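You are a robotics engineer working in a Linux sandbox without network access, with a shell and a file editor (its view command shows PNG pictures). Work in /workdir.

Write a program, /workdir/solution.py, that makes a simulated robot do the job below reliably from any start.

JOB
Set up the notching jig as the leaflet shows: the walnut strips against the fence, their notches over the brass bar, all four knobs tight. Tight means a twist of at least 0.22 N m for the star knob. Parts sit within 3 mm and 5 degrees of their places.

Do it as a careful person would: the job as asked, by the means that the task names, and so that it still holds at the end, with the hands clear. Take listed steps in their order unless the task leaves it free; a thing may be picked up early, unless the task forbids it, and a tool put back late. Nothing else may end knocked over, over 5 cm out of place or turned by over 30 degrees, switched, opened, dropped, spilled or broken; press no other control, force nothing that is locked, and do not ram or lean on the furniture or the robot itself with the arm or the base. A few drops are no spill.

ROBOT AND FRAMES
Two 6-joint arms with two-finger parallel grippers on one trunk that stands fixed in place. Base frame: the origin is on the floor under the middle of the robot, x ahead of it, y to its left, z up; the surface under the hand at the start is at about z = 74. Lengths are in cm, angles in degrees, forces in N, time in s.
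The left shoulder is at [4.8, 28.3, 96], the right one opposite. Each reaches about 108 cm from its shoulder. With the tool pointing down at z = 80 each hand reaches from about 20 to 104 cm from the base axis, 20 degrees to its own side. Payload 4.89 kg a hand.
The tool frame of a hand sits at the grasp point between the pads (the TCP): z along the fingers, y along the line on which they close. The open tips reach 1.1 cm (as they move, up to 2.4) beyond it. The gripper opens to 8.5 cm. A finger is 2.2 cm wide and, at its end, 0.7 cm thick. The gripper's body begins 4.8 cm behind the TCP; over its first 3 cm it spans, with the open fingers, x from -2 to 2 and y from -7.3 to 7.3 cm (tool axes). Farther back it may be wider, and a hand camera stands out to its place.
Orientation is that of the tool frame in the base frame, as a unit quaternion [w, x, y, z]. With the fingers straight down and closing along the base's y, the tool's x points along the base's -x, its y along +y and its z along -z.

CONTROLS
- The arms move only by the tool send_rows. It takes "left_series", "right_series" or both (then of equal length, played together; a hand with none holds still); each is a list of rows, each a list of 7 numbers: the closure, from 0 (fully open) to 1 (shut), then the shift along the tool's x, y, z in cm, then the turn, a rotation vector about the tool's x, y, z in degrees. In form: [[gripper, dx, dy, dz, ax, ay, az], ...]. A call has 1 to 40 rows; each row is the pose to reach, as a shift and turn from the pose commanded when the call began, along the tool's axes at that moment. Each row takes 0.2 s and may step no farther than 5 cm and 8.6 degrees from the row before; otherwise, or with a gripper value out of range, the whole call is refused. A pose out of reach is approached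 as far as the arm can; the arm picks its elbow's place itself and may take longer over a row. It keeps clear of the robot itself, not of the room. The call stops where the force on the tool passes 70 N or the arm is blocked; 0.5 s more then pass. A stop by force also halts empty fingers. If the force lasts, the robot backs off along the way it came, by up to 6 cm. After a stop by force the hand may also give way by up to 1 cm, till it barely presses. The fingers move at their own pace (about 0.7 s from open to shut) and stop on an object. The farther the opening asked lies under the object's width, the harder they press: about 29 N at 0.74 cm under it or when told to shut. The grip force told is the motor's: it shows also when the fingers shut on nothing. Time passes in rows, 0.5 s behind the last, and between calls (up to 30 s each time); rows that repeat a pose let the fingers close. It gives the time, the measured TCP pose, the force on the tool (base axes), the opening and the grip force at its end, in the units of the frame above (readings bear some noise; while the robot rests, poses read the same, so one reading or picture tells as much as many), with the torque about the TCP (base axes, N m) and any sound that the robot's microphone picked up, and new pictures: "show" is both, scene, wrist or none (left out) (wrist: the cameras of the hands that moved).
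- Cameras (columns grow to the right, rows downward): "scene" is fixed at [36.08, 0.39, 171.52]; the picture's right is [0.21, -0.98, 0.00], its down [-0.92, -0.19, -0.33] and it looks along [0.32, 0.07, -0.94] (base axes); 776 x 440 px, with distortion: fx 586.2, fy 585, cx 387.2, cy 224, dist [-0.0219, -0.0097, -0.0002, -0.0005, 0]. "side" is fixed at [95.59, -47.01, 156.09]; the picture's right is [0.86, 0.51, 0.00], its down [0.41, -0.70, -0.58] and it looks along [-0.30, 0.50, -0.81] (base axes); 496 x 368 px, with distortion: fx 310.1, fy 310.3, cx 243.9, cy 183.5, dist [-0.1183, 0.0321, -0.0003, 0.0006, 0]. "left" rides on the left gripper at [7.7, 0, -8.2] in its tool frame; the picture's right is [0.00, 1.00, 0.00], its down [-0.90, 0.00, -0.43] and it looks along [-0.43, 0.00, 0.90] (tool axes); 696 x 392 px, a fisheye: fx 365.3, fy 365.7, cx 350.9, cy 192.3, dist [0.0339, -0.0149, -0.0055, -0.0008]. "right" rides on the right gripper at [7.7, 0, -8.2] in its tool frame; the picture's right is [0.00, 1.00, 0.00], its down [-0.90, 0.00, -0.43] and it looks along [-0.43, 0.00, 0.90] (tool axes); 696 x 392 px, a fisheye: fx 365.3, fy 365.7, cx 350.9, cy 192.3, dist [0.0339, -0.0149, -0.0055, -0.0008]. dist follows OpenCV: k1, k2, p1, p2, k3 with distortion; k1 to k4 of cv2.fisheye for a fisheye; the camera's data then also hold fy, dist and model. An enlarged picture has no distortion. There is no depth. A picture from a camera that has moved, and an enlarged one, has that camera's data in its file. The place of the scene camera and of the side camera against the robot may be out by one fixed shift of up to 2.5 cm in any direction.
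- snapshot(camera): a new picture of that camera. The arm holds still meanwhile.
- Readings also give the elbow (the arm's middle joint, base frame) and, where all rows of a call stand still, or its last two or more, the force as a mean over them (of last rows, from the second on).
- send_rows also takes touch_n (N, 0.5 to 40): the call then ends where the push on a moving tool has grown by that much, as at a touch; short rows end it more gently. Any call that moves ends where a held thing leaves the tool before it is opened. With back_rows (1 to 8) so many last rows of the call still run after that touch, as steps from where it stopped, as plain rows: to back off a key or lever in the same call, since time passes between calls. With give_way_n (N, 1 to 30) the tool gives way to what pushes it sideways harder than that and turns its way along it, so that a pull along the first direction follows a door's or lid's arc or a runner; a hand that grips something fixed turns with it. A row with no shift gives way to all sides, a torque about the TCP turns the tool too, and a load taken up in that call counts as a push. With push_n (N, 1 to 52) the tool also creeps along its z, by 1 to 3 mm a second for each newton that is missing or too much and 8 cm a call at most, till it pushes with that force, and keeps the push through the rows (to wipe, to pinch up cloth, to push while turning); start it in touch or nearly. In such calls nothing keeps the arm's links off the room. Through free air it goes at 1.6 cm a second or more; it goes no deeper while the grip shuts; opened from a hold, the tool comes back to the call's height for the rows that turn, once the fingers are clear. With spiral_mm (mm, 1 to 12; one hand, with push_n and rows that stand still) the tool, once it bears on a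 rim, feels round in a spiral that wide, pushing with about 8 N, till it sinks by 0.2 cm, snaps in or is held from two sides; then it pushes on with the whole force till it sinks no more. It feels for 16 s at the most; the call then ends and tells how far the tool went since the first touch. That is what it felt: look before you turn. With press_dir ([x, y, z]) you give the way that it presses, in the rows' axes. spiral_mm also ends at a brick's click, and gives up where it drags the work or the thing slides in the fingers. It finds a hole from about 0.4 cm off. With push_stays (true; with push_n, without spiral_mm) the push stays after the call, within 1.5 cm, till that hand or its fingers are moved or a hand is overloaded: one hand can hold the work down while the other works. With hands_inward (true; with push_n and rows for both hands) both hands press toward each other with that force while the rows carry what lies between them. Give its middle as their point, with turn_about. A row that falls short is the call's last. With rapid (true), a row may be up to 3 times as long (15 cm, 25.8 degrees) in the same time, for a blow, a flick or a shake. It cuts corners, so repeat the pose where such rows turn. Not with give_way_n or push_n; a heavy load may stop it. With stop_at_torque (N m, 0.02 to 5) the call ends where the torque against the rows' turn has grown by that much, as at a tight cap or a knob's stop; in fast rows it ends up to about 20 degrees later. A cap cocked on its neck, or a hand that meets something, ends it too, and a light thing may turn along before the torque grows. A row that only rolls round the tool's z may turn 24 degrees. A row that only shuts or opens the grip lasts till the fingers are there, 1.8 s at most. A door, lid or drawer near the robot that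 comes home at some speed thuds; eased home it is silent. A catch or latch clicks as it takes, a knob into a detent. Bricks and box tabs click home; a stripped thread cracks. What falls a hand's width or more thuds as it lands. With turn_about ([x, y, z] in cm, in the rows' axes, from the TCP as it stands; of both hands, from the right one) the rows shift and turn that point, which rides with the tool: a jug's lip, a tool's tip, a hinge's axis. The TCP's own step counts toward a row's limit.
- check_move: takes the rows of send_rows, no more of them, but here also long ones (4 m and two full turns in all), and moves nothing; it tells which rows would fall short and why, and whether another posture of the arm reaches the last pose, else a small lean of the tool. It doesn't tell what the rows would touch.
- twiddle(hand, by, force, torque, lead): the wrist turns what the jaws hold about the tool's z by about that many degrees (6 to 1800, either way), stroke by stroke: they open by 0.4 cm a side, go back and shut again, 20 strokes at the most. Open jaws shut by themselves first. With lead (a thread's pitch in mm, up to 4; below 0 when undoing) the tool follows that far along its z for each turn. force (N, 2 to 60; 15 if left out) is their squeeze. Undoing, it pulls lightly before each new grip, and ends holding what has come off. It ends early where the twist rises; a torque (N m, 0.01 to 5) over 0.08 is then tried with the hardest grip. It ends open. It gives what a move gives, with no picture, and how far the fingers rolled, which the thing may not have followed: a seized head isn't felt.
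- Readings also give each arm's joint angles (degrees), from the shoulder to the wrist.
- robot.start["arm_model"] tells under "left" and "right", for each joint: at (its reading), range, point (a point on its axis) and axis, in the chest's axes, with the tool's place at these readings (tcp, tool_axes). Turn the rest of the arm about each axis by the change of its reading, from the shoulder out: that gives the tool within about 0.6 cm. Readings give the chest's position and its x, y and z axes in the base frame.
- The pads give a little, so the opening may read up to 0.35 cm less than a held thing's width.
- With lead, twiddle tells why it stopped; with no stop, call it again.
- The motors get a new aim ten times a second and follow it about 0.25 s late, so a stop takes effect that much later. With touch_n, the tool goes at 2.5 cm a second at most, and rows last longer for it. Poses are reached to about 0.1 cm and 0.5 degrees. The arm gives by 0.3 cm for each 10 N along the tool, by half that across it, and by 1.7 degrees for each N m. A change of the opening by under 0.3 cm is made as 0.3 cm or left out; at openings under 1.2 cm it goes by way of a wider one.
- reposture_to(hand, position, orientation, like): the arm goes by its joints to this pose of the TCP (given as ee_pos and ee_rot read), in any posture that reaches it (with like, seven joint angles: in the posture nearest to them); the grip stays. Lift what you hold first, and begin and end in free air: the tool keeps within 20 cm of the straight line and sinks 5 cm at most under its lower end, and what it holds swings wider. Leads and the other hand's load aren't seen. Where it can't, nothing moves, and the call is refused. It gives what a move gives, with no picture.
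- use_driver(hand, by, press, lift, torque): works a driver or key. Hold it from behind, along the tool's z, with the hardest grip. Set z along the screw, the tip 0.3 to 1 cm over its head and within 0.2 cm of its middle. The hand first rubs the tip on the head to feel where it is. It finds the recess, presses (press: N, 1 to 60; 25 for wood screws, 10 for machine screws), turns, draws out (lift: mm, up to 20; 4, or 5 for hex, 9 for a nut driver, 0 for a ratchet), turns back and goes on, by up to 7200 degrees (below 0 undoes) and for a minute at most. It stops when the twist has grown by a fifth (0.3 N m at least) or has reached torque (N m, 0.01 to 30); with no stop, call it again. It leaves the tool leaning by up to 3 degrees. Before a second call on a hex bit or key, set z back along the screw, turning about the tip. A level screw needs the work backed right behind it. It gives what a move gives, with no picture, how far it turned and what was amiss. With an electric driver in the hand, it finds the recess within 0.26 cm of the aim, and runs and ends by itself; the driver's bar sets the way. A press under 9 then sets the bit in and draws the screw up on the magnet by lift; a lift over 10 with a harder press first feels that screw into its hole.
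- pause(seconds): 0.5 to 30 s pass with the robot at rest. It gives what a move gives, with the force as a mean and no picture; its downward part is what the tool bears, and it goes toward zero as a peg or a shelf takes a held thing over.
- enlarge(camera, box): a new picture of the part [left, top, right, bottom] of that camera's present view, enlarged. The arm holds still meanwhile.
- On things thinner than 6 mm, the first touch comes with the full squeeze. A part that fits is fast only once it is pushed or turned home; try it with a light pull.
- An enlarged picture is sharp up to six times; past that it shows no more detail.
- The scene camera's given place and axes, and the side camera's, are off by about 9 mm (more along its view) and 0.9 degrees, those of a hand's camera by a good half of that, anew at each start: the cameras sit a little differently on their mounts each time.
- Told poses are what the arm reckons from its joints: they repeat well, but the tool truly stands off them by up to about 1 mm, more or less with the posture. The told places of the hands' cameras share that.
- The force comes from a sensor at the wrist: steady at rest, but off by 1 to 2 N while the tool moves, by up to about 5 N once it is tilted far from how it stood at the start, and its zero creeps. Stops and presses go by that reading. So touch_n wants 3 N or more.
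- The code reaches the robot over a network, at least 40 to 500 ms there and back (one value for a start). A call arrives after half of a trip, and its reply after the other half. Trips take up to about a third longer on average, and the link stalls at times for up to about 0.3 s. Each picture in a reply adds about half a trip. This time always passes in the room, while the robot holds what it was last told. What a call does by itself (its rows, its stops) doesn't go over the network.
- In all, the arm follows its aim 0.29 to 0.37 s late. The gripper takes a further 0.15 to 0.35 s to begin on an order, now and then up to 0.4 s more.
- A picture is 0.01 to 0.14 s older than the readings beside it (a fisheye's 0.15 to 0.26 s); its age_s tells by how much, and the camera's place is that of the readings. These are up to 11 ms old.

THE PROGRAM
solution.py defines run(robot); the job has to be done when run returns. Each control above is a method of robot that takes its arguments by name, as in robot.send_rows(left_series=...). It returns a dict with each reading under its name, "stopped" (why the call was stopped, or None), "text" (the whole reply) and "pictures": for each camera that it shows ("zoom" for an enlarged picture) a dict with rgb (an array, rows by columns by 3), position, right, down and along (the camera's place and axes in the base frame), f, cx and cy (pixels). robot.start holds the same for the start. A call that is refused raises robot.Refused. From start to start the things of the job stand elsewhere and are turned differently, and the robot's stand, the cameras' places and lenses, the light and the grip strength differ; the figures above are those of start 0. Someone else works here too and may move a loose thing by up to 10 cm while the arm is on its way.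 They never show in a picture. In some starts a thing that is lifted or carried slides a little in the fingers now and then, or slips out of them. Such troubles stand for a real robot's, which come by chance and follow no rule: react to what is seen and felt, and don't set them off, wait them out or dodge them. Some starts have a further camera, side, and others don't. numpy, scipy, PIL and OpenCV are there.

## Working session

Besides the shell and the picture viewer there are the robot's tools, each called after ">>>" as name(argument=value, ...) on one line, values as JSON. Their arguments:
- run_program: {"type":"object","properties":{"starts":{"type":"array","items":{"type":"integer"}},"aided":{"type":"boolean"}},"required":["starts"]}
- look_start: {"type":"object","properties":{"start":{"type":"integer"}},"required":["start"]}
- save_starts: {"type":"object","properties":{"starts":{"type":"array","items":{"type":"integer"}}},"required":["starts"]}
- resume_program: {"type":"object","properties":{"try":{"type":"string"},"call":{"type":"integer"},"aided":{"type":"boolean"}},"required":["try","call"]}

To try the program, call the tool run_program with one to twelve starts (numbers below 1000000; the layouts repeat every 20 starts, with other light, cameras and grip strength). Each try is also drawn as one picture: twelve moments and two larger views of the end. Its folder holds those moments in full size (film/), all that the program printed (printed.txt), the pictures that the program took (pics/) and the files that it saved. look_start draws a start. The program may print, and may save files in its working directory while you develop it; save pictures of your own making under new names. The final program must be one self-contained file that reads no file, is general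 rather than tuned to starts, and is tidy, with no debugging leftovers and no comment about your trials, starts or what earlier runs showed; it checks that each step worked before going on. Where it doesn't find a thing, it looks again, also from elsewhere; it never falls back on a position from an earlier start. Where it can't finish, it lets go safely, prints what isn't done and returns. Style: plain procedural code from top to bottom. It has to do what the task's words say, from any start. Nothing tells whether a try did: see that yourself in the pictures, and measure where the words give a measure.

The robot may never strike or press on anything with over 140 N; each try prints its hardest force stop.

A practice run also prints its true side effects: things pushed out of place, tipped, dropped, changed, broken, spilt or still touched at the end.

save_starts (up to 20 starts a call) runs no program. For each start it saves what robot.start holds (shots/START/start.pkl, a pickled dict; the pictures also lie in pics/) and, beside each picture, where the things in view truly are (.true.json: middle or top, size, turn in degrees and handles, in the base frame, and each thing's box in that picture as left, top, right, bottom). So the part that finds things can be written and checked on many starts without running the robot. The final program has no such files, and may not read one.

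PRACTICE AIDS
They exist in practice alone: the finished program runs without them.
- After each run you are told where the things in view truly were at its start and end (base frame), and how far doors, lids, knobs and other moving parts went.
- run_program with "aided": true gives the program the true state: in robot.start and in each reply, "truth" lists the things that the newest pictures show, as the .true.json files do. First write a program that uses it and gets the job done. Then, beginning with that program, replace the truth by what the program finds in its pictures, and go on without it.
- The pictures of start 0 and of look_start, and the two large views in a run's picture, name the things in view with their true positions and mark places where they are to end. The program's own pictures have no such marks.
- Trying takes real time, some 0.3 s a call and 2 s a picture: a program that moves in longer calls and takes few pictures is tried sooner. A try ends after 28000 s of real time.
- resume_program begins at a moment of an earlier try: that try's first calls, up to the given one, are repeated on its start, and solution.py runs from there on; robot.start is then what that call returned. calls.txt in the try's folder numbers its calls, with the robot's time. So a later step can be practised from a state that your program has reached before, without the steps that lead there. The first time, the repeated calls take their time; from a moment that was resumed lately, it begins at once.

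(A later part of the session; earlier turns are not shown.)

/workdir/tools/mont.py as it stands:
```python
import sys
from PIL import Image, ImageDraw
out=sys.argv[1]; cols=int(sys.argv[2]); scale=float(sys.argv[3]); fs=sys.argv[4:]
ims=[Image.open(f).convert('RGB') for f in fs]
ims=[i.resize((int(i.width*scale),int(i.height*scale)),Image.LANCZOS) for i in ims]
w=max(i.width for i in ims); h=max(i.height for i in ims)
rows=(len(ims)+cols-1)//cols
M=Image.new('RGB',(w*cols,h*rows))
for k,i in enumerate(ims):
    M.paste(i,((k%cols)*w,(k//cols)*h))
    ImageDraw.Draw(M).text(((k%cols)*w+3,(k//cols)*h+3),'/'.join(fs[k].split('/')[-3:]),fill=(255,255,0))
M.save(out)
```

```bash
cd /workdir && sed -n 830,1230p solution.py
```

```text
        set_board(best[0] if best[1] > 0.7 else before)
        if best[1] > 0.7:
            return view
    raise Failed("the board is not to be made out")


# ---------------------------------------------------------------- finding loose parts

# How a part may rest, as (roll about its length, slope toward +x): the right way up, and fallen over.
STANDING = {"fence": [(0, 0)], "bar": [(0, 0)], "strip": [(0, 0)], "arm": [(0, 14), (0, 0)], "knob": [(0, 0)]}
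FALLEN = {"fence": [(90, 0)], "bar": [(90, 0), (30, 0), (-30, 0)], "strip": [(90, 0), (28, 0), (-28, 0), (180, 0)],
          "arm": [(90, 0), (-90, 0), (180, 0)], "knob": [(54, 0), (90, 0), (135, 0), (180, 0)]}
# How high above the table it may rest: on it, in a holder, on a holder or on other parts; and on the board or the jig.
SUPPORTS = {False: (0, 0.65, 1.15, 2.0, 2.65), True: (0, 2.0, 2.65, 4.0, 5.2)}
LEAST_SCORE = {"fence": 0.45, "bar": 0.28, "strip": 0.17, "arm": 0.42, "knob": 0.45}
LEAST_FIT = {"fence": 0.6, "bar": 0.5, "strip": 0.58, "arm": 0.62, "knob": 0.42}
RADIUS = {"fence": 17.0, "bar": 5.0, "strip": 13.0, "arm": 7.0, "knob": 3.5}
# Where to look, in the board's frame: first round it, then farther out and on it.
NEAR_SPOTS = [(0, 26), (-20, 26), (-16, 0), (-12, -26), (10, -28)]
FAR_SPOTS = [(8, 30), (-10, 38), (-24, 14), (0, 0), (-24, -14), (-20, -38), (0, -38), (18, -32)]


def overview(hand, spot):
    travel(hand, viewpoint(hand, spot, 32, 0, 10 if spot[0] < 80 else 0, 5), S["table"] + 13, opening=FULL_GAP, rest=2)
    return snapshot(hand)


def rest_turn(roll, slope):
    return turn(0, slope, 0) @ turn(roll, 0, 0)


def may_lie_at(point):
    """Whether what shows here may be a loose part: not a drawing in the leaflet, nor a thing on the next bench."""
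    x, y, _ = from_board(point)
    return abs(y) < 50 and not (x > 12 and -14 < y < 26)


def candidates(kind, view, spot, size, rests):
    """Likely poses of loose parts of this kind, best first, as (score, pose)."""
    floors = [np.append(spot[:2], S["table"] + height) for height in ((2.0, 4.0) if over_board(spot) else (0.35,))]
    if kind == "knob":
        found = [(score, level(point + 0.75 * UP)) for score, point in dark_spots(view, floors[0] + UP, size)]
    else:
        found = [result for rest in rests for floor in floors
                 for result in search(kind, view, floor, size, 6, rest_turn(*rest))]
    return [(score, pose) for score, pose in sorted(found, key=lambda result: -result[0])
            if score > LEAST_SCORE[kind] and may_lie_at(middle_of(kind, pose))]


def survey(spots, rests):
    """Looks over the table and notes where parts seem to lie; rests tells for each kind how they may."""
    for x, y in spots:
        spot = on_board(x, y, 0)[0]
        view = overview(hand_for(spot), spot)
        for kind in rests:
            S["seen"][kind] += [(score, middle_of(kind, pose))
                                for score, pose in candidates(kind, view, spot + (3, 0, 0), 19, rests[kind])]
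    for kind in rests:
        distinct = []
        for score, point in sorted(S["seen"][kind], key=lambda sighting: -sighting[0]):
            if all(np.linalg.norm((point - other)[:2]) > 2.5 for _, other in distinct):
                distinct.append((score, point))
        S["seen"][kind] = distinct[:6]


def resting_poses(kind, pose, view):
    """The ways in which a part may rest so that it shows in the view about as at this pose."""
    eye, middle = camera_pose(view)[0], middle_of(kind, pose)
    rotations = [pose[1], turn_z(180) @ pose[1]] if kind in ("strip", "arm") else [pose[1]]
    if kind == "knob":
        rotations = [turn_z(yaw) @ rest_turn(*rest) for rest in STANDING[kind] + FALLEN[kind]
                     for yaw in (range(0, 360, 30) if rest[0] % 180 else (0, 20, 40))]
    poses = []
    for support in SUPPORTS[bool(over_board(middle, 3))]:
        for rotation in rotations:
            inner = middle_of(kind, (np.zeros(3), rotation))
            height = S["table"] + support + inner[2] - bottom_of(kind, (np.zeros(3), rotation))
            poses.append((eye + (middle - eye) * (height - eye[2]) / (middle[2] - eye[2]) - inner, rotation))
    return poses


def is_free(kind, pose):
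    """Whether a part at this pose is neither in the table, nor in the board, nor in a part that is placed."""
    points = place_points(pose, SHAPES[kind][:, 0])
    floor = S["table"] + over_board(points, -0.5) * (BOARD_HEIGHT - SLOT_DEPTH * (kind == "bar"))
    in_others = inside(place_points(pose, spine_of(kind)), blocks_like(BOXES, -0.1))
    return np.all(points[:, 2] > floor - 0.45) and in_others.mean() < 0.15


# Ways to fit a loose part, as (spread, reaches): sliding it on its support, letting it tip as well, and finely.
SLIDING = (0.5, 0.5, 0.01, 0.3, 0.3, 5), (0.5, 0.3, 0.15)
TIPPING = (0.5, 0.5, 1.0, 8, 8, 5), (1.0, 0.8, 0.6, 0.4, 0.3, 0.15)
FINELY = (0.3, 0.3, 0.1, 1, 1, 3), (0.15, 0.1, 0.08, 0.05)


def fit_resting(kind, pose, views, way=FINELY):
    """As fit, for a loose part: its foot may be hidden in a holder, and it must show the right stuff."""
    holder = (level((0, 0, bottom_of(kind, pose))), np.array([-200, -200, -5]), np.array([200, 200, 0.55]))
    sunk = kind in ("bar", "strip") and lean(pose[1]) < 12 and holder[0][0][2] > S["table"] + 0.3
    blocks = placed_blocks() + [holder] * bool(sunk)
    pose, share = fit(kind, pose, views, *way, blocks)
    return pose, share * looks_like(kind, views, pose, blocks) * is_free(kind, pose)


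def neighbours(kind, pose):
    """Poses that are easily mistaken for this one."""
    along, middle = pose[1][:, 0], middle_of(kind, pose)
    shifts = [x * along for x in (-1.4, -0.7, 0.7, 1.4)]
    shifts += [y * np.cross(UP, along) + z * UP for y in (-1.2, -0.6, 0, 0.6, 1.2) for z in (-0.6, 0, 0.6)]
    rolls = {sign * roll for roll, _ in STANDING[kind] + FALLEN[kind] for sign in (1, -1)}
    turns = [turn(roll - roll_of(pose), 0, 0) for roll in sorted(rolls)]
    turns += [turn(slope * np.cross(UP, along) @ pose[1]) for slope in (-14, -7, 7, 14)]
    if kind == "knob":
        turns = [turn(25, 0, 0), turn(-25, 0, 0), turn(0, 25, 0), turn(0, -25, 0), turn_z(30)]
    return ([(pose[0] + shift, pose[1]) for shift in shifts]
            + [(middle - middle_of(kind, (np.zeros(3), pose[1] @ each)), pose[1] @ each) for each in turns])


def troubles_at(kind, pose, radius):
    """How often a part that lay here, or a little way along its length, could not be picked up."""
    offsets, along = np.reshape(S["awkward"], (-1, 3)) - middle_of(kind, pose), pose[1][:, 0]
    offsets -= 0.75 * np.outer(offsets @ along, along)
    return np.sum(np.linalg.norm(offsets[:, :2], axis=1) < radius)


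def best_rest(kind, guesses, views):
    """The pose that fits the pictures best, from any of the guesses or near the best of them, and how well it does."""
    def merit(result):
        pose, share = result
        if troubles_at(kind, pose, 0.5):
            share = min(share, 0.6 + 0.1 * share)
        return share - 0.06 * (abs(roll_of(pose)) > 10)

    best = guesses[0], 0.0
    for _ in range(3):
        rough = sorted((fit_resting(kind, guess, views, SLIDING) for guess in guesses), key=merit)
        if best[1] < 0.8:
            rough += [fit_resting(kind, pose, views, TIPPING) for pose, _ in rough[-12:]]
        best = max([best] + [fit_resting(kind, pose, views) for pose, _ in sorted(rough, key=merit)[-6:]], key=merit)
        guesses = neighbours(kind, best[0])
    return best


def side_views(hand, kind, point):
    """Close pictures of a part at this point, from two sides."""
    views = []
    for yaw in away_from_leaflet(point) + np.array([-50, 50]):
        goal = viewpoint(hand, point, 16 + 0.7 * RADIUS[kind], yaw, 0, 5)
        venture(hand, goal, opening=4.7 if kind == "knob" else FULL_GAP)
        views.append(close_up(hand, point, RADIUS[kind] + 1))
    return views


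def examine(hand, kind, guesses, view):
    """Looks at a place from two more sides; gives (hand, the part's pose, the pictures), or None if none is there."""
    views = [view] + side_views(hand, kind, middle_of(kind, guesses[0]))
    pose, share = best_rest(kind, guesses, views)
    return (hand, pose, views) if share > LEAST_FIT[kind] else None


def places_to_look(kind):
    """Where such parts were seen; then where a new look round the table shows some."""
    for spots in ([], NEAR_SPOTS, FAR_SPOTS):
        survey(spots, {kind: STANDING[kind] + FALLEN[kind]})
        while S["seen"][kind]:
            yield S["seen"][kind].pop(0)[1]


def appeal(kind, score, pose, spot):
    """Parts that have fallen on the board come first; then those that stand, are near it and gave no trouble."""
    point = middle_of(kind, pose)
    bonus = 0.4 * (over_board(spot) and over_board(point, 2)) + 0.1 * (pose[1][2, 2] > 0.95)
    return min(score, 0.6) + bonus - 0.005 * np.linalg.norm(point - S["board"][0]) - 0.2 * troubles_at(kind, pose, 1)


def locate(kind):
    """Finds a loose part of this kind; gives the hand that is over it, its pose and the pictures of it."""
    rejected = []
    for spot in places_to_look(kind):
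        hand = hand_for(spot)
        for _ in range(3):
            view = overview(hand, spot)
            options = candidates(kind, view, spot, 17 if over_board(spot) else 13, STANDING[kind] + FALLEN[kind])
            poses = [pose for _, pose in sorted(options, key=lambda option: -appeal(kind, *option, spot))
                     if all(np.linalg.norm((middle_of(kind, pose) - other)[:2]) > 1 for other in rejected)]
            if not poses:
                break
            point = middle_of(kind, poses[0])
            alike = [pose for pose in poses if np.linalg.norm((middle_of(kind, pose) - point)[:2]) < 2][:8]
            found = examine(hand, kind, [rest for pose in alike for rest in resting_poses(kind, pose, view)], view)
            if found:
                S["seen"][kind] = [(score, other) for score, other in [(0.5, spot)] + S["seen"][kind]
                                   if np.linalg.norm((other - middle_of(kind, found[1]))[:2]) > 2
                                   and not over_board(other)]
                return found
            rejected.append(point)
    raise Failed("no loose %s is to be seen" % kind)


# ---------------------------------------------------------------- picking up

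# Width and height of each part where it is gripped, and how far the fingers reach down its sides.
SECTION = {"fence": (4.2, 3.2), "bar": (0.6, 1.7), "strip": (0.7, 2.0), "arm": (2.4, 1.2), "knob": (3.5, 2.4)}
GRIP_DEPTH = {"fence": 2.5, "bar": 0.72, "strip": 1.15, "arm": 1.15, "knob": 1.4}
# Where along a part it may be gripped; and where if it is to be passed on: the other hand takes one of the first two.
GRIP_OFFSETS = {"fence": (0, -2.5, 2.5), "bar": (0, -1.4, 1.4), "strip": (-4,), "arm": (0, -1.3, 1.3), "knob": (0,)}
PASS_OFFSETS = {"fence": (2.5, -2.5), "bar": (1.8, -1.8), "strip": (2.5, -2.5, 7.5, -7.5), "arm": (3.0, -0.8)}
KNOB_TIPS = 3.9
SLACK = 1.2
# The board's front edge stays free, and serves as a level place to set things down on.
CLEAR_SPOT = (-5.6, 0, 0)


def quarter_turns(kind, pose):
    """By how many quarter turns the part has fallen over."""
    return int(pose[1][2, 2] < 0.9) if kind == "knob" else int(np.round(roll_of(pose) / 90))


def section(kind, quarters):
    if kind == "knob" and quarters:
        return KNOB_TIPS, KNOB_TIPS
    return SECTION[kind][::-1] if quarters % 2 else SECTION[kind]


def top_face(kind, pose, quarters):
    """The frame of the face that is on top after so many quarter turns of the part."""
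    middle = chain(pose, (-SECTION[kind][1] / 2 * UP, turn(-90 * quarters, 0, 0)))
    return chain(middle, level(section(kind, quarters)[1] / 2 * UP))


def grip_pose(kind, pose, offset=0.0, quarters=0, yaw=0.0):
    width, height = section(kind, quarters)
    above = tip_depth(width) - min(GRIP_DEPTH[kind], height + 0.2)
    return chain(top_face(kind, pose, quarters), (np.array([offset, 0, above]), turn_z(yaw) @ FINGERS_DOWN))


def backed_off(grip, distance):
    return grip[0] - distance * grip[1][:, 2], grip[1]


def squared(kind, pose):
    """The pose that a part which leans sideways comes to as the fingers shut on it."""
    quarters = quarter_turns(kind, pose)
    foot = place_points(top_face(kind, pose, quarters), -section(kind, quarters)[1] * UP)
    back = turn((90 * quarters - roll_of(pose)) * pose[1][:, 0])
    return foot + back @ (pose[0] - foot), back @ pose[1]


def standing_grips(kind, pose):
    for yaw in range(0, 360, SYMMETRY[kind]):
        named = squared(kind, (pose[0], pose[1] @ turn_z(yaw)))
        for offset in GRIP_OFFSETS[kind]:
            yield named, grip_pose(kind, named, offset)


def passing_grips(hand, kind, pose):
    """Grips on a fallen part that leave its top, or else a side, turned toward the other hand."""
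    named = squared(kind, pose)
    for offset in PASS_OFFSETS[kind][:1 if kind == "arm" else None]:
        for yaw in (0, 180):
            grip = grip_pose(kind, named, offset, quarter_turns(kind, pose), yaw)
            if SIDE[hand] * named[1][:, 2] @ grip[1][:, 1] < 0.5:
                yield named, grip


def tilting_grips(pose):
    """Grips on the tips of a fallen knob from which tilting the hand, camera upward, brings its top up."""
    axis, tips = pose[1][:, 2], middle_of("knob", pose)
    tips[2] = max(tips[2] - 0.8, bottom_of("knob", pose) + 0.45)
    toward_foot = np.degrees(np.arctan2(-axis[1], -axis[0]))
    for yaw in [toward_foot] if axis[2] > -0.95 else heading(pose[1]) + np.arange(30, 360, 60):
        yield pose, backed_off((tips, pointing_down(yaw, -15)), tip_depth(KNOB_TIPS))


def clutter(view, points, itself):
    """What share of the points shows something else than the bare table, the board or the part itself.
    Those that do not show count half."""
    around = plan_view(view, points.mean(0), 8, 0.4)[1]
    bare = np.percentile(around[..., 0] - around[..., 1], 15)
    doubtful = points[~over_board(points, 0) & ~behind(view, points, itself)]
    shades = np.log(colours_at(view, doubtful, placed_blocks()) + 15)
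    taken = ramp(shades[:, 0] - shades[:, 1] - bare, 0.05, 0.12)
    return (taken.sum() + 0.5 * (len(doubtful) - len(taken))) / len(points)


def crowding(view, grip, opening, itself):
    """How little room the open fingers have at this grip, going by the picture and by what is known of the jig."""
    room = [(x, side * (opening / 2 + y), tip_depth(opening) - 0.5) for x in np.linspace(-1.4, 1.4, 7)
            for y in np.linspace(0, 1.5, 5) for side in (1, -1)]
    fingers = np.vstack([grid_in(low, high, (6, 4, 10)) for _, low, high in finger_blocks(grip, opening)[1:]])
    return clutter(view, place_points(grip, room), itself) + 2 * in_jig(place_points(grip, fingers)).any()


def grips(hand, kind, pose, view, opening):
    """The ways to grip the part, the easiest first, as (the tool's pose, the part's pose in the hand)."""
    if not quarter_turns(kind, pose):
        ways = standing_grips(kind, pose)
    else:
        ways = tilting_grips(pose) if kind == "knob" else passing_grips(hand, kind, pose)
    middle, options = wrist_middle(hand, pose[0]), []
    for named, grip in ways:
        held = chain(inverse(grip), named)
        swing = wrap(heading(grip[1]) - middle)
        grip = grip[0], turn_z(np.clip(swing, -171, 171) - swing) @ grip[1]
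        awry = abs(swing - away_from_leaflet(pose[0]))
        crowded = crowding(view, grip, opening, blocks_of(kind, pose, 0.1))
        options.append((crowded + abs(held[0][0]) / 25 + awry / 1000 + (awry > 100), grip, held))
    return [option[1:] for option in sorted(options, key=lambda option: option[0])]


def holds(hand, width):
    return abs(gap(hand) - width) < 0.1 * width + 0.2


def way_out(kind, pose, view, ways, opening):
    """The level shift that takes a hemmed-in part along a free path to where one of the ways to grip it has room.
    None if there is no such path, as for a part that stands in its holder."""
    middle, bottom = middle_of(kind, pose), bottom_of(kind, pose)
    aboard = over_board(middle, 0)
    if not aboard and kind != "knob" and bottom > S["table"] + 0.35 and lean(pose[1]) < 12:
        return None
    foot = place_points(pose, SHAPES[kind][:, 0]) * (1, 1, 0) + (bottom + 0.4) * UP
    itself, along, options = blocks_of(kind, pose, 0.3), unit(pose[1][:, 0] * (1, 1, 0)), []
    for shift in [distance * turn_z(yaw) @ along for distance in (3, 5, 8) for yaw in range(0, 360, 30)]:
        path = [foot + share * shift for share in np.linspace(0, 1, 9)]
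        if max(in_jig(stage).sum() for stage in path) > in_jig(foot).sum() or over_board(middle + shift, -1) != aboard:
            continue
        blocked = max(clutter(view, stage, itself) for stage in path)
        room = min(crowding(view, (grip[0] + shift, grip[1]), opening, itself) for grip, _ in ways)
        if blocked < 0.5:
            options.append((2 * blocked + room + 0.03 * shift[0], shift))
    return min(options, key=lambda option: option[0])[1] if options else None


def drag(hand, kind, pose, shift):
    """Sets the shut fingers on top of the part, toward its leading end, and draws it along."""
    along, half = pose[1][:, 0], max(0, BOXES[kind][0][1][0] - 2)
    top = middle_of(kind, pose) + np.clip(shift @ along, -half, half) * along
    top[2] = place_points(pose, SHAPES[kind][:, 0])[:, 2].max()
    touching = backed_off((top, pointing_down(heading(tool(hand)[1]))), tip_depth(0))
    if venture(hand, raised(touching, 3), opening=0) and move(hand, raised(touching, -2), step=0.4, touch_n=3):
        press(hand, 4)
        nudge(hand, shift, step=0.4, touch_n=7)
        S["last seen"] = S["last seen"] + shift
    nudge(hand, 5 * UP)


def take(hand, kind, pose, views):
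    """Shuts the fingers on the part; gives its pose in the hand."""
    width, height = section(kind, quarter_turns(kind, pose))
    skew = 0 if kind == "knob" else abs(wrap(roll_of(pose), 90))
    opening = width + SLACK + 2 * height * np.sin(np.radians(skew))
    ways = grips(hand, kind, pose, views[0], opening)
    for grip, held in ways[:3]:
        above = backed_off(grip, GRIP_DEPTH[kind] + 3)
        if not venture(hand, raised(above, max(0, S["table"] + 11 - above[0][2])), above, opening=opening):
            continue
        view = close_up(hand, middle_of(kind, pose) if RADIUS[kind] < 10 else grip[0], RADIUS[kind] + 1)
        share = fit_resting(kind, pose, [view])[1]
        if share < 0.25 and not behind(view, middle_of(kind, pose), placed_blocks()):
            raise Failed("the %s is no longer where it was seen" % kind)
        if feel_way(hand, grip, min(0.8, GRIP_DEPTH[kind] - 0.25, height - 0.05), step=0.4, touch_n=4):
            break
        move(hand, above)
    else:
        shift = way_out(kind, pose, views[0], ways, opening)
        if shift is not None:
            drag(hand, kind, pose, shift)
        raise Failed("there is no room for the fingers round the %s" % kind)
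    if np.linalg.norm(grip[0] - tool(hand)[0]) > 0.2:
        move(hand, backed_off(tool(hand), 0.1))
    set_fingers(hand, 0)
    if not holds(hand, width):
        raise Failed("the fingers missed the %s" % kind)
    S["held"] = hand, tool(hand)
    return held[0] + (grip[0] - tool(hand)[0]) @ grip[1][:, 2] * UP, held[1]


def lift(hand, kind, distance):
    """Draws the part up; lets go of it if it hangs on to something heavier."""
    nudge(hand, 0.35 * UP, rest=1)
    start = tool(hand)
    if move(hand, raised(start, distance), step=0.5, touch_n=6):
        move(hand, raised(start, -0.3), step=0.3, touch_n=15)
        S["held"] = None
        raise Failed("the %s does not come free" % kind)


def let_go(hand, slack=SLACK):
    set_fingers(hand, min(FULL_GAP, gap(hand) + slack))
    if S["held"] and S["held"][0] == hand:
        S["held"] = None
    clear = backed_off(tool(hand), 4)
    move(hand, clear, raised(clear, max(0, S["table"] + 12 - clear[0][2])), step=2)


def put_down():
    """Sets the held part down at the place that was noted for it, and lets go."""
    hand, place = S["held"]
    travel(hand, raised(place, 1.2), S["table"] + 13, step=2.5)
    move(hand, raised(place, -0.5), step=0.3, touch_n=4)
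```

```bash
cd /workdir && sed -n 1230,1621p solution.py
```

```text
    move(hand, raised(place, -0.5), step=0.3, touch_n=4)
    let_go(hand)


def free_hands():
    """Puts down what is still held, opens the fingers and lifts both hands clear."""
    if S["held"] and gap(S["held"][0]) < 0.3:
        S["last seen"], S["held"] = np.append(tool(S["held"][0])[0][:2], S["table"] + 1), None
    for hand in HANDS:
        if tool(hand)[0][2] < S["table"] + 16 and not (S["held"] and S["held"][0] == hand):
            let_go(hand)
            park(hand)
    if S["held"]:
        put_down()


# ---------------------------------------------------------------- setting a fallen part upright

def note_place(hand, kind, held, rotation):
    """Notes the tool's pose, turned like this, at which the held part rests on the board's front edge."""
    part = chain((np.zeros(3), rotation), held)
    middle = middle_of(kind, part)
    S["last seen"] = on_board(*CLEAR_SPOT)[0]
    S["held"] = hand, (S["last seen"] - (middle[0], middle[1], bottom_of(kind, part)), rotation)


def pass_over(giver, kind, held):
    """Passes the part to the other hand, which takes it a quarter turn nearer to upright."""
    taker = OTHER[giver]
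    leaning = {hand: turn(-45 * SIDE[hand], 0, 0) @ FINGERS_DOWN for hand in HANDS}
    middle = middle_of(kind, chain((np.zeros(3), leaning[giver]), held))
    travel(giver, (on_board(-13, 0, 8)[0] - middle, leaning[giver]), S["table"] + 13, step=2.5, rest=2)
    part = chain(tool(giver), held)
    offset = PASS_OFFSETS[kind][int(chain(inverse(part), tool(giver))[0][0] > 0)]
    quarters, grip = max(((quarters, grip_pose(kind, part, offset, quarters, yaw))
                          for quarters in range(4) for yaw in (0, 180)),
                         key=lambda option: np.sum(option[1][1] * leaning[taker]))
    width = section(kind, quarters)[0]
    travel(taker, backed_off(grip, 7), S["table"] + 16, opening=width + 2 * SLACK)
    if move(taker, grip, step=0.5, touch_n=5) and np.linalg.norm(tool(taker)[0] - grip[0]) > 0.4:
        raise Failed("the %s hand does not get round the %s" % (taker, kind))
    set_fingers(taker, 0)
    if not holds(taker, width):
        raise Failed("the %s hand missed the %s" % (taker, kind))
    note_place(taker, kind, chain(inverse(grip), part), pointing_down(heading(S["board"][1]) - 90 * SIDE[taker]))
    let_go(giver)
    park(giver)


def pick_up(kind, found):
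    """Lifts the part that was found, or else any such part, after setting it upright if it has fallen over.
    Gives the hand and the part's pose in it."""
    for _ in range(5):
        hand, pose, views = found or locate(kind)
        S["last seen"] = middle_of(kind, pose)
        S["awkward"].append(S["last seen"])
        held = take(hand, kind, pose, views)
        lift(hand, kind, 1.7)
        S["awkward"].pop()
        if not quarter_turns(kind, pose):
            return hand, held
        if kind == "knob":
            tilt = min(np.degrees(np.arccos(max(pose[1][2, 2], -1))), 70)
            note_place(hand, kind, held, pointing_down(-168 * SIDE[hand], tilt - 15))
        else:
            pass_over(hand, kind, held)
        put_down()
        S["seen"][kind].insert(0, (1.0, S["last seen"]))
        found = None
    raise Failed("the %s does not stay upright" % kind)


# ---------------------------------------------------------------- putting in place

IN_HAND = (0.6, 0.1, 0.3, 0.7, 4, 0.7)
# How far above its seat a part first meets the stud, slot or bar that takes it, and how far if it is taken.
MEETS = {"fence": STUD_TOP, "bar": 0.9, "strip": 0.8, "arm": STUD_TOP - 2.0, "knob": 1.4}
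TAKEN = {"fence": 0.45, "bar": 0.5, "strip": 0.35, "arm": 0.45, "knob": 1.0}
HOVER = {"fence": STUD_TOP + 0.5, "bar": 4.2, "strip": 2.3, "arm": 3.1, "knob": 2.6}
HEIGHT = {"fence": 3.2, "bar": 1.7, "strip": 2.0, "arm": 3.2, "knob": 2.4}


def measure_hold(hand, kind, held):
    """The part's pose in the hand, which may have changed on the way."""
    if not holds(hand, SECTION[kind][0]):
        raise Failed("the %s is no longer in the hand" % kind)
    part = chain(tool(hand), held)
    views = [close_up(hand, place_points(part, (-8 if kind == "strip" else 0, 0, 0)), RADIUS[kind])]
    if kind == "fence":
        other = OTHER[hand]
        travel(other, (on_board(8.6, 21 * SIDE[other], 16)[0], pointing_down(0)), S["table"] + 18, rest=2)
        views.append(close_up(other, on_board(5.6, 11.2 * SIDE[other], 6)[0], 8))
        views[-1]["blocks"] += finger_blocks(tool(hand), gap(hand))
        park(other)
    slides = [(x, z, pitch) for pitch in (0, -7, 7, -15, 15) for x in (0, -0.7, 0.7) for z in (0, 0.6)]
    guesses = [chain(tool(hand), chain((np.array([x, 0, z]), turn(0, pitch, 0)), held)) for x, z, pitch in slides]
    pose, share = best_fit(kind, guesses, views, IN_HAND, 0.88, axes=tool(hand)[1])
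    if share < 0.55:
        raise Failed("it is not to be seen how the %s lies in the hand" % kind)
    return chain(inverse(tool(hand)), pose)


def board_is_still_there(hand, kind, held):
    """Refines the board's pose from where the hand is; tells whether it lies as it did."""
    view = snapshot(hand)
    blocks = blocks_of(kind, chain(tool(hand), held), 0.6) + placed_blocks()
    board, share = fit("board", S["board"], [view], (0.04, 0.04, 0.01, 0.02, 0.02, 0.15), (0.12, 0.08, 0.05), blocks)
    if share > 0.7:
        set_board(board)
    return share > 0.7


def holding_at(held, spot, height):
    """The tool's pose at which the part is so high above its spot: x, y, z and yaw on the board."""
    return chain(raised(on_board(*spot), height), inverse(held))


def height_above(hand, held, spot):
    return chain(tool(hand), held)[0][2] - on_board(*spot)[0][2]


def sink(hand, kind, held, spot):
    """Lowers the part, feeling round wherever it catches; tells whether it went into its place."""
    way = [height for height in (MEETS[kind] + 0.3, -0.3) if height < height_above(hand, held, spot)]
    move(hand, *[holding_at(held, spot, height) for height in way], step=0.3, touch_n=4)
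    for feeling in [{}] + [{"spiral_mm": 2}] * 4:
        height = height_above(hand, held, spot)
        if not TAKEN[kind] < height < MEETS[kind] + 0.3:
            break
        press(hand, 8, **feeling)
        if feeling and height_above(hand, held, spot) > height - 0.15:
            break
    return height_above(hand, held, spot) < TAKEN[kind]


def seat(hand, kind, gripped, spot):
    """Carries the part over its spot and lowers it into it; takes and gives its pose in the hand."""
    def hover():
        goal = holding_at(held, spot, HOVER[kind])
        clear = holding_at(held, spot, 6.3 + HEIGHT[kind] - spot[2])[0][2]
        travel(hand, goal, max(clear, goal[0][2]), step=2.5, rest=2)

    held = gripped
    hover()
    for attempt in range(3):
        if attempt == 1 or not board_is_still_there(hand, kind, held):
            look_at_board(hand, (kind, held))
            hover()
        held = measure_hold(hand, kind, gripped)
        move(hand, holding_at(held, spot, HOVER[kind]))
        if sink(hand, kind, held, spot):
            return held
        lift(hand, kind, HOVER[kind] - height_above(hand, held, spot))
    raise Failed("the %s does not go into its place" % kind)


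def in_place(views, kind, pose, blocks):
    """Whether the pictures show the part within 3 mm and 5 degrees of this pose."""
    guesses = [pose, raised(pose, 0.5)] + [(pose[0] - back * S["board"][1][:, 0], pose[1]) for back in (0.4, 0.8)]
    found, share = best_fit(kind, guesses, views, (0.3, 0.3, 0.2, 0.5, 0.5, 4), 0.85,
                            reaches=(0.3, 0.15, 0.08, 0.05), blocks=blocks)
    shift, rotation = chain(inverse(pose), found)
    askew = lean(rotation) if kind == "knob" else np.linalg.norm(turn_vector(rotation))
    return share > 0.68 and np.linalg.norm(shift) < 0.3 and askew < 5 and looks_like(kind, views, found, blocks) > 0.35


def confirm(hand, kind, spot):
    """Looks whether the part sits at its spot, and if so notes it as placed."""
    S["placed"].append((kind, on_board(*spot)))
    try:
        move(hand, opening=FULL_GAP)
        views = [look_at_board(hand)] + side_views(hand, kind, on_board(*spot)[0])
    finally:
        S["placed"].pop()
    if not in_place(views, kind, on_board(*spot), placed_blocks()):
        return False
    S["placed"].append((kind, on_board(*spot)))
    return True


def left_at(kind, spot):
    """Looks whether a part has been left in its spot, or on the way into it; gives it as locate does, or None."""
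    hand = hand_for(on_board(*spot)[0])
    move(hand, opening=FULL_GAP)
    view = look_at_board(hand)
    x, y, z, yaw = spot
    guesses = [on_board(x + slide, y, z + height, yaw + swing) for height in np.arange(0, MEETS[kind] + 0.1, 0.35)
               for slide in (np.arange(-1, 3.6, 0.5) if kind == "strip" else (0,))
               for swing in ((0, -20, 20) if kind in ("knob", "arm") else (0,))]
    return examine(hand, kind, guesses, view)


def is_taken(kind, found, spot, reach):
    """Whether the part that was found has gone down into its spot, give or take the reach along the board's x."""
    if not found or quarter_turns(kind, found[1]):
        return False
    return np.all(np.abs(from_board(found[1][0]) - spot[:3]) < (reach, 0.4, TAKEN[kind]))


# ---------------------------------------------------------------- the steps
# Each step gets the part's spot and, on a later attempt, what was found there. It tells whether the part is in place.

THREAD_PITCH = 0.125
STROKE = 240
TIGHT = 0.3


def put_fence(spot, found):
    hand, held = pick_up("fence", found)
    spot = (*spot[:3], -90 * SIDE[hand])
    seat(hand, "fence", held, spot)
    let_go(hand)
    return confirm(hand, "fence", spot)


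def put_bar(spot, found):
    hand, held = pick_up("bar", found)
    seat(hand, "bar", held, spot)
    let_go(hand)
    return confirm(hand, "bar", spot)


def put_arm(spot, found):
    hand, held = pick_up("arm", found)
    seat(hand, "arm", held, spot)
    let_go(hand)
    return confirm(hand, "arm", spot)


def regrip_knob(hand, angle):
    """Opens the fingers, turns them back by about this angle, in whole lobes, and shuts them again."""
    rows = [[closure(hand, SECTION["knob"][0] + SLACK), 0, 0, 0, 0, 0, 0]] + rolling(hand, wrap(angle, 60) - angle)
    send(hand, rows + [rows[-1], [closure(hand, 0)] + rows[-1][1:]])
    if not 3.2 < gap(hand) < 4.2:
        raise Failed("the knob is no longer between the fingers")


def start_thread(hand, held, stud, yaw):
    """Gives the knob a third of a turn on its stud, lets go of it and turns the fingers back."""
    height = from_board(chain(tool(hand), held)[0])[2]
    move(hand, *[chain(on_board(*stud, height - 0.05, yaw - angle), inverse(held)) for angle in (30, 60, 90, 120)])
    S["held"] = None
    set_fingers(hand, SECTION["knob"][0] + SLACK)
    send(hand, rolling(hand, -STROKE))


def twist_home(hand, zero):
    """Turns on in small steps until the twist, read at rest, shows that the knob is tight; tells whether it does."""
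    for _ in range(20):
        send(hand, rolling(hand, 2))
        if twist(hand) - zero > TIGHT:
            return True
    return False


def tighten(hand, seated):
    """Runs the knob between the open fingers down stroke by stroke and tightens it; gives its turn on the board."""
    start, zero = wrist_yaw(hand, tool(hand)), twist(hand)
    set_fingers(hand, 0)
    for _ in range(20):
        if start - wrist_yaw(hand, tool(hand)) > STROKE - 40:
            regrip_knob(hand, start - wrist_yaw(hand, tool(hand)))
        angle = STROKE - (start - wrist_yaw(hand, tool(hand)))
        stiff = send(hand, rolling(hand, angle, 12, THREAD_PITCH * angle / 360), stop_at_torque=0.12)
        if stiff and twist_home(hand, zero):
            break
    else:
        raise Failed("the knob does not get tight")
    view = close_up(hand, tool(hand)[0], RADIUS["knob"] + 1)
    guesses = [level(seated + height * UP, heading(tool(hand)[1])) for height in (0, 0.35, 0.7)]
    knob, share = best_fit("knob", guesses, [view], (0.08, 0.08, 0.4, 0.2, 0.2, 8))
    if share < 0.5 or knob[0][2] > seated[2] + 0.3:
        raise Failed("the knob binds before it is down")
    return heading(knob[1]) - heading(S["board"][1])


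def put_knob(spot, found):
    stud, seat_height = spot[:2], spot[2]
    threaded = is_taken("knob", found, spot, 0.4)
    hand, held = (found[0], None) if threaded else pick_up("knob", found)
    yaw = wrist_middle(hand, on_board(*spot)[0]) - heading(S["board"][1])
    if threaded:
        yaw += wrap(heading(found[1][1]) - heading(S["board"][1]) - yaw, SYMMETRY["knob"])
        grip = grip_pose("knob", on_board(*stud, from_board(found[1][0])[2], yaw + 120))
        if not venture(hand, raised(grip, 5), grip, opening=SECTION["knob"][0] + SLACK):
            raise Failed("the fingers do not get round the knob")
    else:
        start_thread(hand, seat(hand, "knob", held, (*stud, seat_height, yaw)), stud, yaw)
        move(hand, grip_pose("knob", on_board(*stud, seat_height + 0.6, yaw + 120)), rest=1)
    yaw = tighten(hand, on_board(*spot)[0])
    let_go(hand, 1.4)
    return confirm(hand, "knob", (*stud, seat_height, yaw))


def push_strip(hand, home):
    """Slides the strip along the bar toward the fence, with a finger on either side of the bar."""
    def at(x, z=tip_depth(5) + 0.2):
        return chain(on_board(x, 0, z), (np.zeros(3), FINGERS_DOWN))

    travel(hand, at(-3.2, tip_depth(5) + 2.5), S["board"][0][2] + 8, opening=5)
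    if not feel_way(hand, at(-3.2), 0.5, step=0.5, touch_n=4):
        raise Failed("something is in the way in front of the strips")
    feel_way(hand, at(home - 1.25), 0.3, step=0.3, touch_n=3)
    back = from_board(tool(hand)[0])[0] - 0.6
    move(hand, at(back), at(back, 10), step=2)


def put_strip(spot, found):
    """Sets the strip on the bar where there is room for the fingers, and pushes it up to those before it."""
    if is_taken("strip", found, spot, 4):
        hand = found[0]
    else:
        hand, held = pick_up("strip", found)
        seat(hand, "strip", held, (*spot[:3], -90 * SIDE[hand]))
        let_go(hand, 0.6)
    home = 3.15 - SECTION["strip"][0] * sum(kind == "strip" for kind, _ in S["placed"])
    for _ in range(2):
        push_strip(hand, home)
        if confirm(hand, "strip", (home, *spot[1:])):
            return True
    return False


# The leaflet's steps: what is put where (x, y, z and yaw on the board), and how.
STEPS = ([("the fence", "fence", (5.6, 0, 3.2, 90), put_fence)]
         + [("a knob on the fence", "knob", (*stud, 5.6, 0), put_knob) for stud in FENCE_STUDS]
         + [("the brass bar", "bar", (0.4, 0, 0.8, 0), put_bar)]
         + [("strip %d" % number, "strip", (-0.4, 0, 2.0, 90), put_strip) for number in (1, 2, 3, 4)]
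         + [("a hold-down arm", "arm", (*stud, 3.2, 0), put_arm) for stud in ARM_STUDS]
         + [("a knob on a hold-down arm", "knob", (*stud, 5.6, 0), put_knob) for stud in ARM_STUDS])


def do_step(kind, spot, put):
    S["last seen"] = None
    for attempt in range(12):
        try:
            found = None
            if attempt:
                free_hands()
                found = left_at(kind, spot)
                S["seen"][kind][:0] = [(1.0, point) for point in (S["board"][0], S["last seen"]) if point is not None]
            if put(spot, found):
                return
            print("The %s is not in its place yet." % kind)
        except Failed as trouble:
            print("Trouble: %s." % trouble)
    raise Failed("twelve attempts came to nothing")


def start_up(robot):
    cameras = robot.start["pictures"]
    S.clear()
    S.update({"robot": robot, "now": dict(robot.start), "table": 74.0, "board": None, "placed": [], "held": None,
              "lens": {}, "mount": {}, "seen": {kind: [] for kind in STANDING}, "awkward": [],
              "closure": {hand: 0.0 for hand in HANDS}, "shift": {hand: np.zeros(3) for hand in HANDS},
              "correction": {camera: np.zeros(6) for camera in cameras},
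              "gain": {camera: np.ones(3) for camera in cameras},
              "camera shift": {camera: np.zeros(3) for camera in cameras}})
    for hand in HANDS:
        S["lens"][hand] = make_view(hand, cameras[hand])
        S["mount"][hand] = chain(inverse(tool(hand)), S["lens"][hand]["told"])


def stand_clear():
    """Lets go of what is still held, on whatever lies under it if need be, and takes both hands out of the way."""
    try:
        free_hands()
    except Failed as trouble:
        print("Trouble: %s." % trouble)
    for hand in HANDS:
        try:
            if S["held"] and S["held"][0] == hand:
                nudge(hand, (S["table"] - tool(hand)[0][2]) * UP, step=0.5, touch_n=4)
                let_go(hand)
            park(hand)
        except Failed as trouble:
            print("Trouble: %s." % trouble)


def run(robot):
    start_up(robot)
    to_do = list(STEPS)
    try:
        get_bearings()
        survey(NEAR_SPOTS, STANDING)
        while to_do:
            do_step(*to_do[0][1:])
            to_do.pop(0)
    except Failed as trouble:
        print("Giving up: %s." % trouble)
    stand_clear()
    print("Not done: %s." % "; ".join(step[0] for step in to_do) if to_do else "The jig is set up.")
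```

```bash
cd /workdir && ls runs/037_start187/ && ls runs/037_start187/pics | sed -n 1,200p | grep -E '^(18[0-9]|2[0-6][0-9])' | grep png; cat /tmp/reg.py | head -60; cat src/dev.py | head -120
```

```text
calls.txt
d003_calibrated_board.jpg
d020_calibrated_board.jpg
d051_look_fence.jpg
d053_still_fence.jpg
d059_hover_board.jpg
d062_held_fence.jpg
d072_board_board.jpg
d076_check_fence.jpg
d082_look_knob.jpg
d084_still_knob.jpg
d090_hover_board.jpg
d091_held_knob.jpg
d119_tight_knob.jpg
d124_board_board.jpg
d128_check_knob.jpg
d134_look_knob.jpg
d136_still_knob.jpg
d142_hover_board.jpg
d143_held_knob.jpg
d171_tight_knob.jpg
d176_board_board.jpg
d180_check_knob.jpg
d187_look_bar.jpg
d189_still_bar.jpg
d197_board_board.jpg
d201_look_bar.jpg
d207_look_bar.jpg
d213_look_bar.jpg
d222_look_bar.jpg
d224_still_bar.jpg
d234_board_board.jpg
d238_look_bar.jpg
d244_look_bar.jpg
d250_look_bar.jpg
d259_look_bar.jpg
d261_still_bar.jpg
d267_hover_board.jpg
d268_held_bar.jpg
d276_board_board.jpg
d280_check_bar.jpg
d286_look_strip.jpg
d288_still_strip.jpg
d294_hover_board.jpg
d295_held_strip.jpg
d306_board_board.jpg
d310_check_strip.jpg
d316_look_strip.jpg
d318_still_strip.jpg
d324_hover_board.jpg
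d325_held_strip.jpg
d336_board_board.jpg
d340_check_strip.jpg
d346_look_strip.jpg
d348_still_strip.jpg
d354_hover_board.jpg
d355_held_strip.jpg
d367_board_board.jpg
d371_check_strip.jpg
d377_look_strip.jpg
d379_still_strip.jpg
d385_hover_board.jpg
d386_held_strip.jpg
d397_board_board.jpg
d401_check_strip.jpg
d408_look_arm.jpg
d410_still_arm.jpg
d416_hover_board.jpg
d417_held_arm.jpg
d425_board_board.jpg
d429_check_arm.jpg
d435_look_arm.jpg
d437_still_arm.jpg
d443_hover_board.jpg
d444_held_arm.jpg
d453_board_board.jpg
d457_check_arm.jpg
d463_look_knob.jpg
d465_still_knob.jpg
d471_hover_board.jpg
d472_held_knob.jpg
d510_tight_knob.jpg
d515_board_board.jpg
d519_check_knob.jpg
d525_look_knob.jpg
d527_still_knob.jpg
d533_hover_board.jpg
d534_held_knob.jpg
d572_tight_knob.jpg
d577_board_board.jpg
d581_check_knob.jpg
film
film.png
log.txt
pics
printed.txt
solution.py
state0.pkl
state1.pkl
state10.pkl
state11.pkl
state2.pkl
state3.pkl
state4.pkl
state5.pkl
state6.pkl
state7.pkl
state8.pkl
state9.pkl
t189_left.jpg
t190_scene.jpg
t226_left.jpg
t227_scene.jpg
210_zoom.png
215_zoom.png
218_zoom.png
220_zoom.png
223_left.png
225_zoom.png
227_zoom.png
230_zoom.png
231_left.png
232_scene.png
238_zoom.png
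240_zoom.png
242_zoom.png
245_right.png
247_zoom.png
249_zoom.png
251_right.png
254_zoom.png
256_zoom.png
258_right.png
261_left.png
263_zoom.png
266_zoom.png
268_zoom.png
import sys
sys.path.insert(0,'/workdir/tools')
from off import *
from multiprocessing import Pool
cv2.setNumThreads(1)
def prep(c):
    load_run(c['d'],c['st']); S['awkward']=[]
    if c['board']: set_board(c['board'])
    return [load_pic(c['d'],k,c['hand']) for k in c['ns']]
def one(c):
    views=prep(c); kind=c['kind']; t=time.time()
    key=f"/tmp/cand/{os.path.basename(c['d'])}_{c['n']}.pkl"; spot=np.append(c['p'][:2],75)
    if os.path.exists(key): op=pickle.load(open(key,'rb'))
    else:
        op=candidates(kind,views[0],spot,6,STANDING[kind]+FALLEN[kind]); pickle.dump(op,open(key,'wb'))
    op.sort(key=lambda o:-appeal(kind,*o,spot)); t=time.time()
    poses=[p for _,p in op if np.linalg.norm((middle_of(kind,p)-c['p'])[:2])<3]
    if not poses: return c,None,0,0
    point=middle_of(kind,poses[0])
    alike=[pose for pose in poses if np.linalg.norm((middle_of(kind, pose) - point)[:2]) < 2][:8]
    pose,q=best_rest(kind,[r for o in alike for r in resting_poses(kind,o,views[0])],views)
    return c,pose,q,time.time()-t
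if __name__=='__main__':
    os.makedirs('/tmp/cand',exist_ok=True)
    cs=[c for c in pickle.load(open('/tmp/looks.pkl','rb')) if len(sys.argv)<2 or c['kind'] in sys.argv[1:]]
    with Pool(2) as P: res=P.map(one,cs,1)
    for k in STANDING:
        r=[x for x in res if x[0]['kind']==k]
        if not r: continue
        real=[x for x in r if x[0]['true'] is not None]; ph=[x for x in r if x[0]['true'] is None]
        print(k,'real',len(real),'mean q',np.mean([x[2] for x in real]).round(3),'was',np.mean([x[0]['q'] for x in real]).round(3),'phantoms',np.round(sorted([x[2] for x in ph])[::-1][:6],2),'t',np.mean([x[3] for x in r]).round(1))
        for c,pose,q,_ in real:
            if q<0.72 or q<c['q']-0.1: print('   ',c['d'][-12:],c['n'],f"q {q:.2f} was {c['q']}",None if pose is None else (middle_of(k,pose)-c['true'],round(roll_of(pose))))


# ======== dev
import time, pickle, os, traceback
np.set_printoptions(precision=2, suppress=True, linewidth=200)
_print=print
_LOGF=[]
def print(*a,**k):
    if not _LOGF: _LOGF.append(open('log.txt','w'))
    _print(*a,file=_LOGF[0],flush=True)
def say(*a):
    print(*a); _print(*a)
_call=call
VERB=[True]
def call(name, **a):
    r=_call(name, **a)
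    S['n']=S.get('n',0)+1; S['clock']=r.get('clock',S.get('clock'))
    if 'truth' in r and r.get('pictures'): S['truth']=r['truth']
    if name not in('snapshot','enlarge','check_move') and VERB[0]:
        h=a.get('hand') or ('left' if 'left_series' in a else 'right')
        o={k:v for k,v in a.items() if not k.endswith('series') and k!='hand'}
        extra=[l for l in r['text'].split('\n') if not l.startswith(('clock','left_','right_','chest','left joints','right joints'))]
        p,R=tool(h)
        print(f"  #{S['n']} {r.get('clock')} {name[:4]} {h[0]} {o or ''} p{p} y{heading(R):.1f} l{lean(R):.1f} F{force(h)} T{S['now'][h+'_torque']} g{gap(h)}/{S['now'][h+'_finger_force']}", ' | '.join(extra).replace('the force on the tool changed by as much as was asked; the commanded pose now lies on the row','TOUCH').replace('s line, as far along as the tool got','')[:400])
    return r
_mv=make_view
def make_view(c,p):
    v=_mv(c,p); v['n']=S.get('n',0); return v
def truth(name,t=None): return [x for x in (t or S.get('truth') or S['robot'].start['truth']) if name in x['name']]
def tell(name='',cam='scene'):
    call('snapshot',camera=cam)
    for x in truth(name): print('   TRUE',x['name'],x['centre'],x['yaw'],x['tilt'],{k:v for k,v in x.items() if k not in('name','centre','size','yaw','tilt','foot_top_z','box')} or '')
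def fp(p): return f"{p[0]} y{heading(p[1]):.2f} t{turn_vector(turn_z(-heading(p[1]))@p[1])[:2]}"
def draw(view,kind,pose,name,blocks=()):
    im=view['rgb'].copy(); s=visible_samples(view,kind,pose,blocks)
    if len(s):
        q=project(view,place_points(pose,s[:,0])); f,n,c=find_edges(view,pose,s,3)
        for a,b,k in zip(q,f,c): cv2.circle(im,tuple(int(t) for t in np.round(a*8)),10,(0,80,255) if k>5 and np.linalg.norm(a-b)<1.5 else (255,0,0),-1,cv2.LINE_AA,3)
    cv2.imwrite(name+'.jpg',im[...,::-1])
def save_state(name='state'):
    pickle.dump({k:v for k,v in S.items() if k not in('robot',)},open(name+'.pkl','wb'))
def load_state(path):
    st=pickle.load(open(path,'rb')); now=S['now']; S.update(st); S['now']=now
    for h in HANDS:
        if S['now'][h+'_finger_force']<5: S['closure'][h]=float(np.clip(1-gap(h)/8.5,0,1))
        else: S['closure'][h]=1.0
def resume(robot,path):
    S.clear(); S.update(pickle.load(open(path,'rb'))); S['robot']=robot
    call('pause',seconds=0.5)
def nearest_truth(kind,pose):
    c=[p for k,p in map(true_pose,S.get('truth') or []) if k==kind]
    if not c: return ''
    p=min(c,key=lambda p:np.linalg.norm(p[0]-pose[0]))
    return f"ERR{pose[0]-p[0]} {wrap(heading(pose[1])-heading(p[1]),SYMMETRY[kind]):.0f}"
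def debug_stop():
    S['troubles']=S.get('troubles',0)+1
    for h in HANDS:
        if tool(h)[0][2]<100: cv2.imwrite(f"t{S['n']:03d}_{h}.jpg",snapshot(h)['rgb'][...,::-1])
    cv2.imwrite(f"t{S['n']:03d}_scene.jpg",snapshot('scene')['rgb'][...,::-1])
    for x in S.get('truth') or []:
        if true_pose(x)[0]: print('   TRUE',x['name'][:12],x['centre'],x['yaw'],x['tilt'] or '')
    if S['troubles']>MAXT[0]: raise KeyboardInterrupt
MAXT=[7]
def report(tag,kind,pose,share,view,ref=None,blocks=(),extra=''):
    print(f"{tag} #{S['n']} {kind} {fp(pose)} q={share:.2f}", ('d='+fp(chain(inverse(ref),pose))) if ref is not None else '', np.round(extra,2) if not isinstance(extra,str) else '', nearest_truth(kind,pose) if kind else '')
    if view is not None: draw(view,kind,pose,f"d{view['n']:03d}_{tag}_{kind}",blocks)
def true_pose(t):
    n=t['name']; c=np.array(t['centre'],float); y=t['yaw']
    if 'board' in n: return 'board',level(c-(0,0,1.3),y+90)
    if 'fence' in n: return 'fence',level(c+(0,0,1.6),y)
    if 'bar' in n and 'brass' in n: return 'bar',level(c+(0,0,.85),y+90)
    if 'walnut' in n: return 'strip',level(c+(0,0,1),y)
    if 'knob' in n: return 'knob',level(c+(0,0,1.2),y+30)
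    if 'hold-down' in n:
        R=turn_z(y+90)@turn(0,t['tilt'],0); return 'arm',(c+R@[-.5,0,1.6],R)
    return None,None
```

```bash
cd /workdir && R=runs/037_start187; python3 tools/mont.py /tmp/m.jpg 4 0.55 $R/d187_look_bar.jpg $R/d189_still_bar.jpg $R/d222_look_bar.jpg $R/d224_still_bar.jpg $R/d259_look_bar.jpg $R/d261_still_bar.jpg $R/t189_left.jpg $R/pics/215_zoom.png; ls $R/pics | grep png | sed -n 55,100p | tr '\n' ' '; cat tools/off.py
```

```text
220_zoom.png 223_left.png 225_zoom.png 227_zoom.png 230_zoom.png 231_left.png 232_scene.png 238_zoom.png 240_zoom.png 242_zoom.png 245_right.png 247_zoom.png 249_zoom.png 251_right.png 254_zoom.png 256_zoom.png 258_right.png 261_left.png 263_zoom.png 266_zoom.png 268_zoom.png 271_left.png 272_scene.png 278_zoom.png 280_zoom.png 282_zoom.png 284_right.png 287_zoom.png 289_zoom.png 291_right.png 293_zoom.png 295_zoom.png 297_right.png 301_left.png 303_zoom.png 305_zoom.png 307_zoom.png 313_left.png 314_zoom.png 323_zoom.png 325_zoom.png 327_zoom.png 329_left.png 331_zoom.png 333_zoom.png 336_zoom.png import sys,pickle,json,glob,time,types
src=''.join(open(f).read() for f in sorted(glob.glob('/workdir/src/[a-z]_*.py')))+open('/workdir/src/dev.py').read()
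exec(compile(src,'all','exec'),globals()); print=_print
def load_shot(s):
    st=pickle.load(open(f'/workdir/shots/{s}/start.pkl','rb'))
    seen={}
    for f in glob.glob(f'/workdir/shots/{s}/pics/*.true.json'):
        for t in json.load(open(f))['things']: seen[(t['name'],tuple(t['centre']))]=t
    start_up(types.SimpleNamespace(start=st))
    return st,[true_pose(t) for t in seen.values()]
def load_survey(s):
    st,tr=load_shot(s)
    S.clear(); S.update(pickle.load(open(f'/workdir/runs/012_start{s}/survey.pkl','rb'))); S['gain']={h:np.ones(3) for h in HANDS}
    for _,a,b in S['views']:
        for v in (a,b): v['smooth']=cv2.GaussianBlur(v['rgb'].astype(np.float32),(0,0),0.8)
    return [t for t in tr if t[0]]
def load_cases(s,run='019'):
    st,tr=load_shot(s%10 if s%20<10 else 0)
    S.clear(); S.update(pickle.load(open(f'/workdir/runs/{run}_start{s}/cases.pkl','rb'))); S['gain']=pickle.load(open('/tmp/gains.pkl','rb')).get(f'{run}_start{s}',S.get('gain'))
    for c in S['cases']:
        for v in c[4]: v['smooth']=cv2.GaussianBlur(np.float32(v['rgb']*S['gain'][v['camera']]),(0,0),0.8)
    return S['cases']

def load_pic(d,name,hand):
    from PIL import Image
    pic=json.load(open(f'{d}/pics/{name}.json')); pic['rgb']=np.array(Image.open(f'{d}/pics/{name}.png').convert('RGB'))
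    v=make_view(hand,pic); t=chain(v['told'],inverse(S['mount'][hand])); t=(t[0]+S['camera shift'][hand],t[1])
    v['tool']=t; v['blocks']=[(t,lo,hi) for _,lo,hi in v['blocks']]; v['n']=name
    return v
def load_run(d,state):
    S.clear(); S.update(pickle.load(open(f'{d}/{state}.pkl','rb'))); S.setdefault('gain',{h:np.ones(3) for h in HANDS})
import re,os
def pic_map(d):
    calls=[int(l.split()[0]) for l in open(d+'/calls.txt') if l.split()[-1] in('snapshot','enlarge')]
    files=[os.path.basename(f)[:-4] for f in sorted(glob.glob(d+'/pics/*.png')) if '/000_' not in f]
    return dict(zip(calls,files))
def logged(d,tag,kinds):
    """yields (kind, n, hand, true position, found heading, views) for lines of this tag"""
    pm=pic_map(d); step=0; hand=None
    for l in open(d+'/log.txt'):
        m=re.match(r'STEP (\d+)',l)
        if m: step=int(m.group(1))
        m=re.match(r'  #\d+ \S+ send (.)',l)
        if m: hand={'l':'left','r':'right'}[m.group(1)]
        m=re.match(tag+r' #(\d+) (\w+) \[([^\]]*)\] y(\S+) t\[([^\]]*)\].*ERR\[([^\]]*)\]',l)
        if m and m.group(2) in kinds:
            n=int(m.group(1)); load_run(d,f'state{step}')
            p=np.array(m.group(3).split(),float); e=np.array(m.group(6).split(),float)
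            ns=[k for k in pm if k<=n][-(3 if tag=='look' else 1):]
            if n not in pm: continue
            yield m.group(2),n,hand,p-e,float(m.group(4)),[load_pic(d,pm[k],hand) for k in ns],l
```

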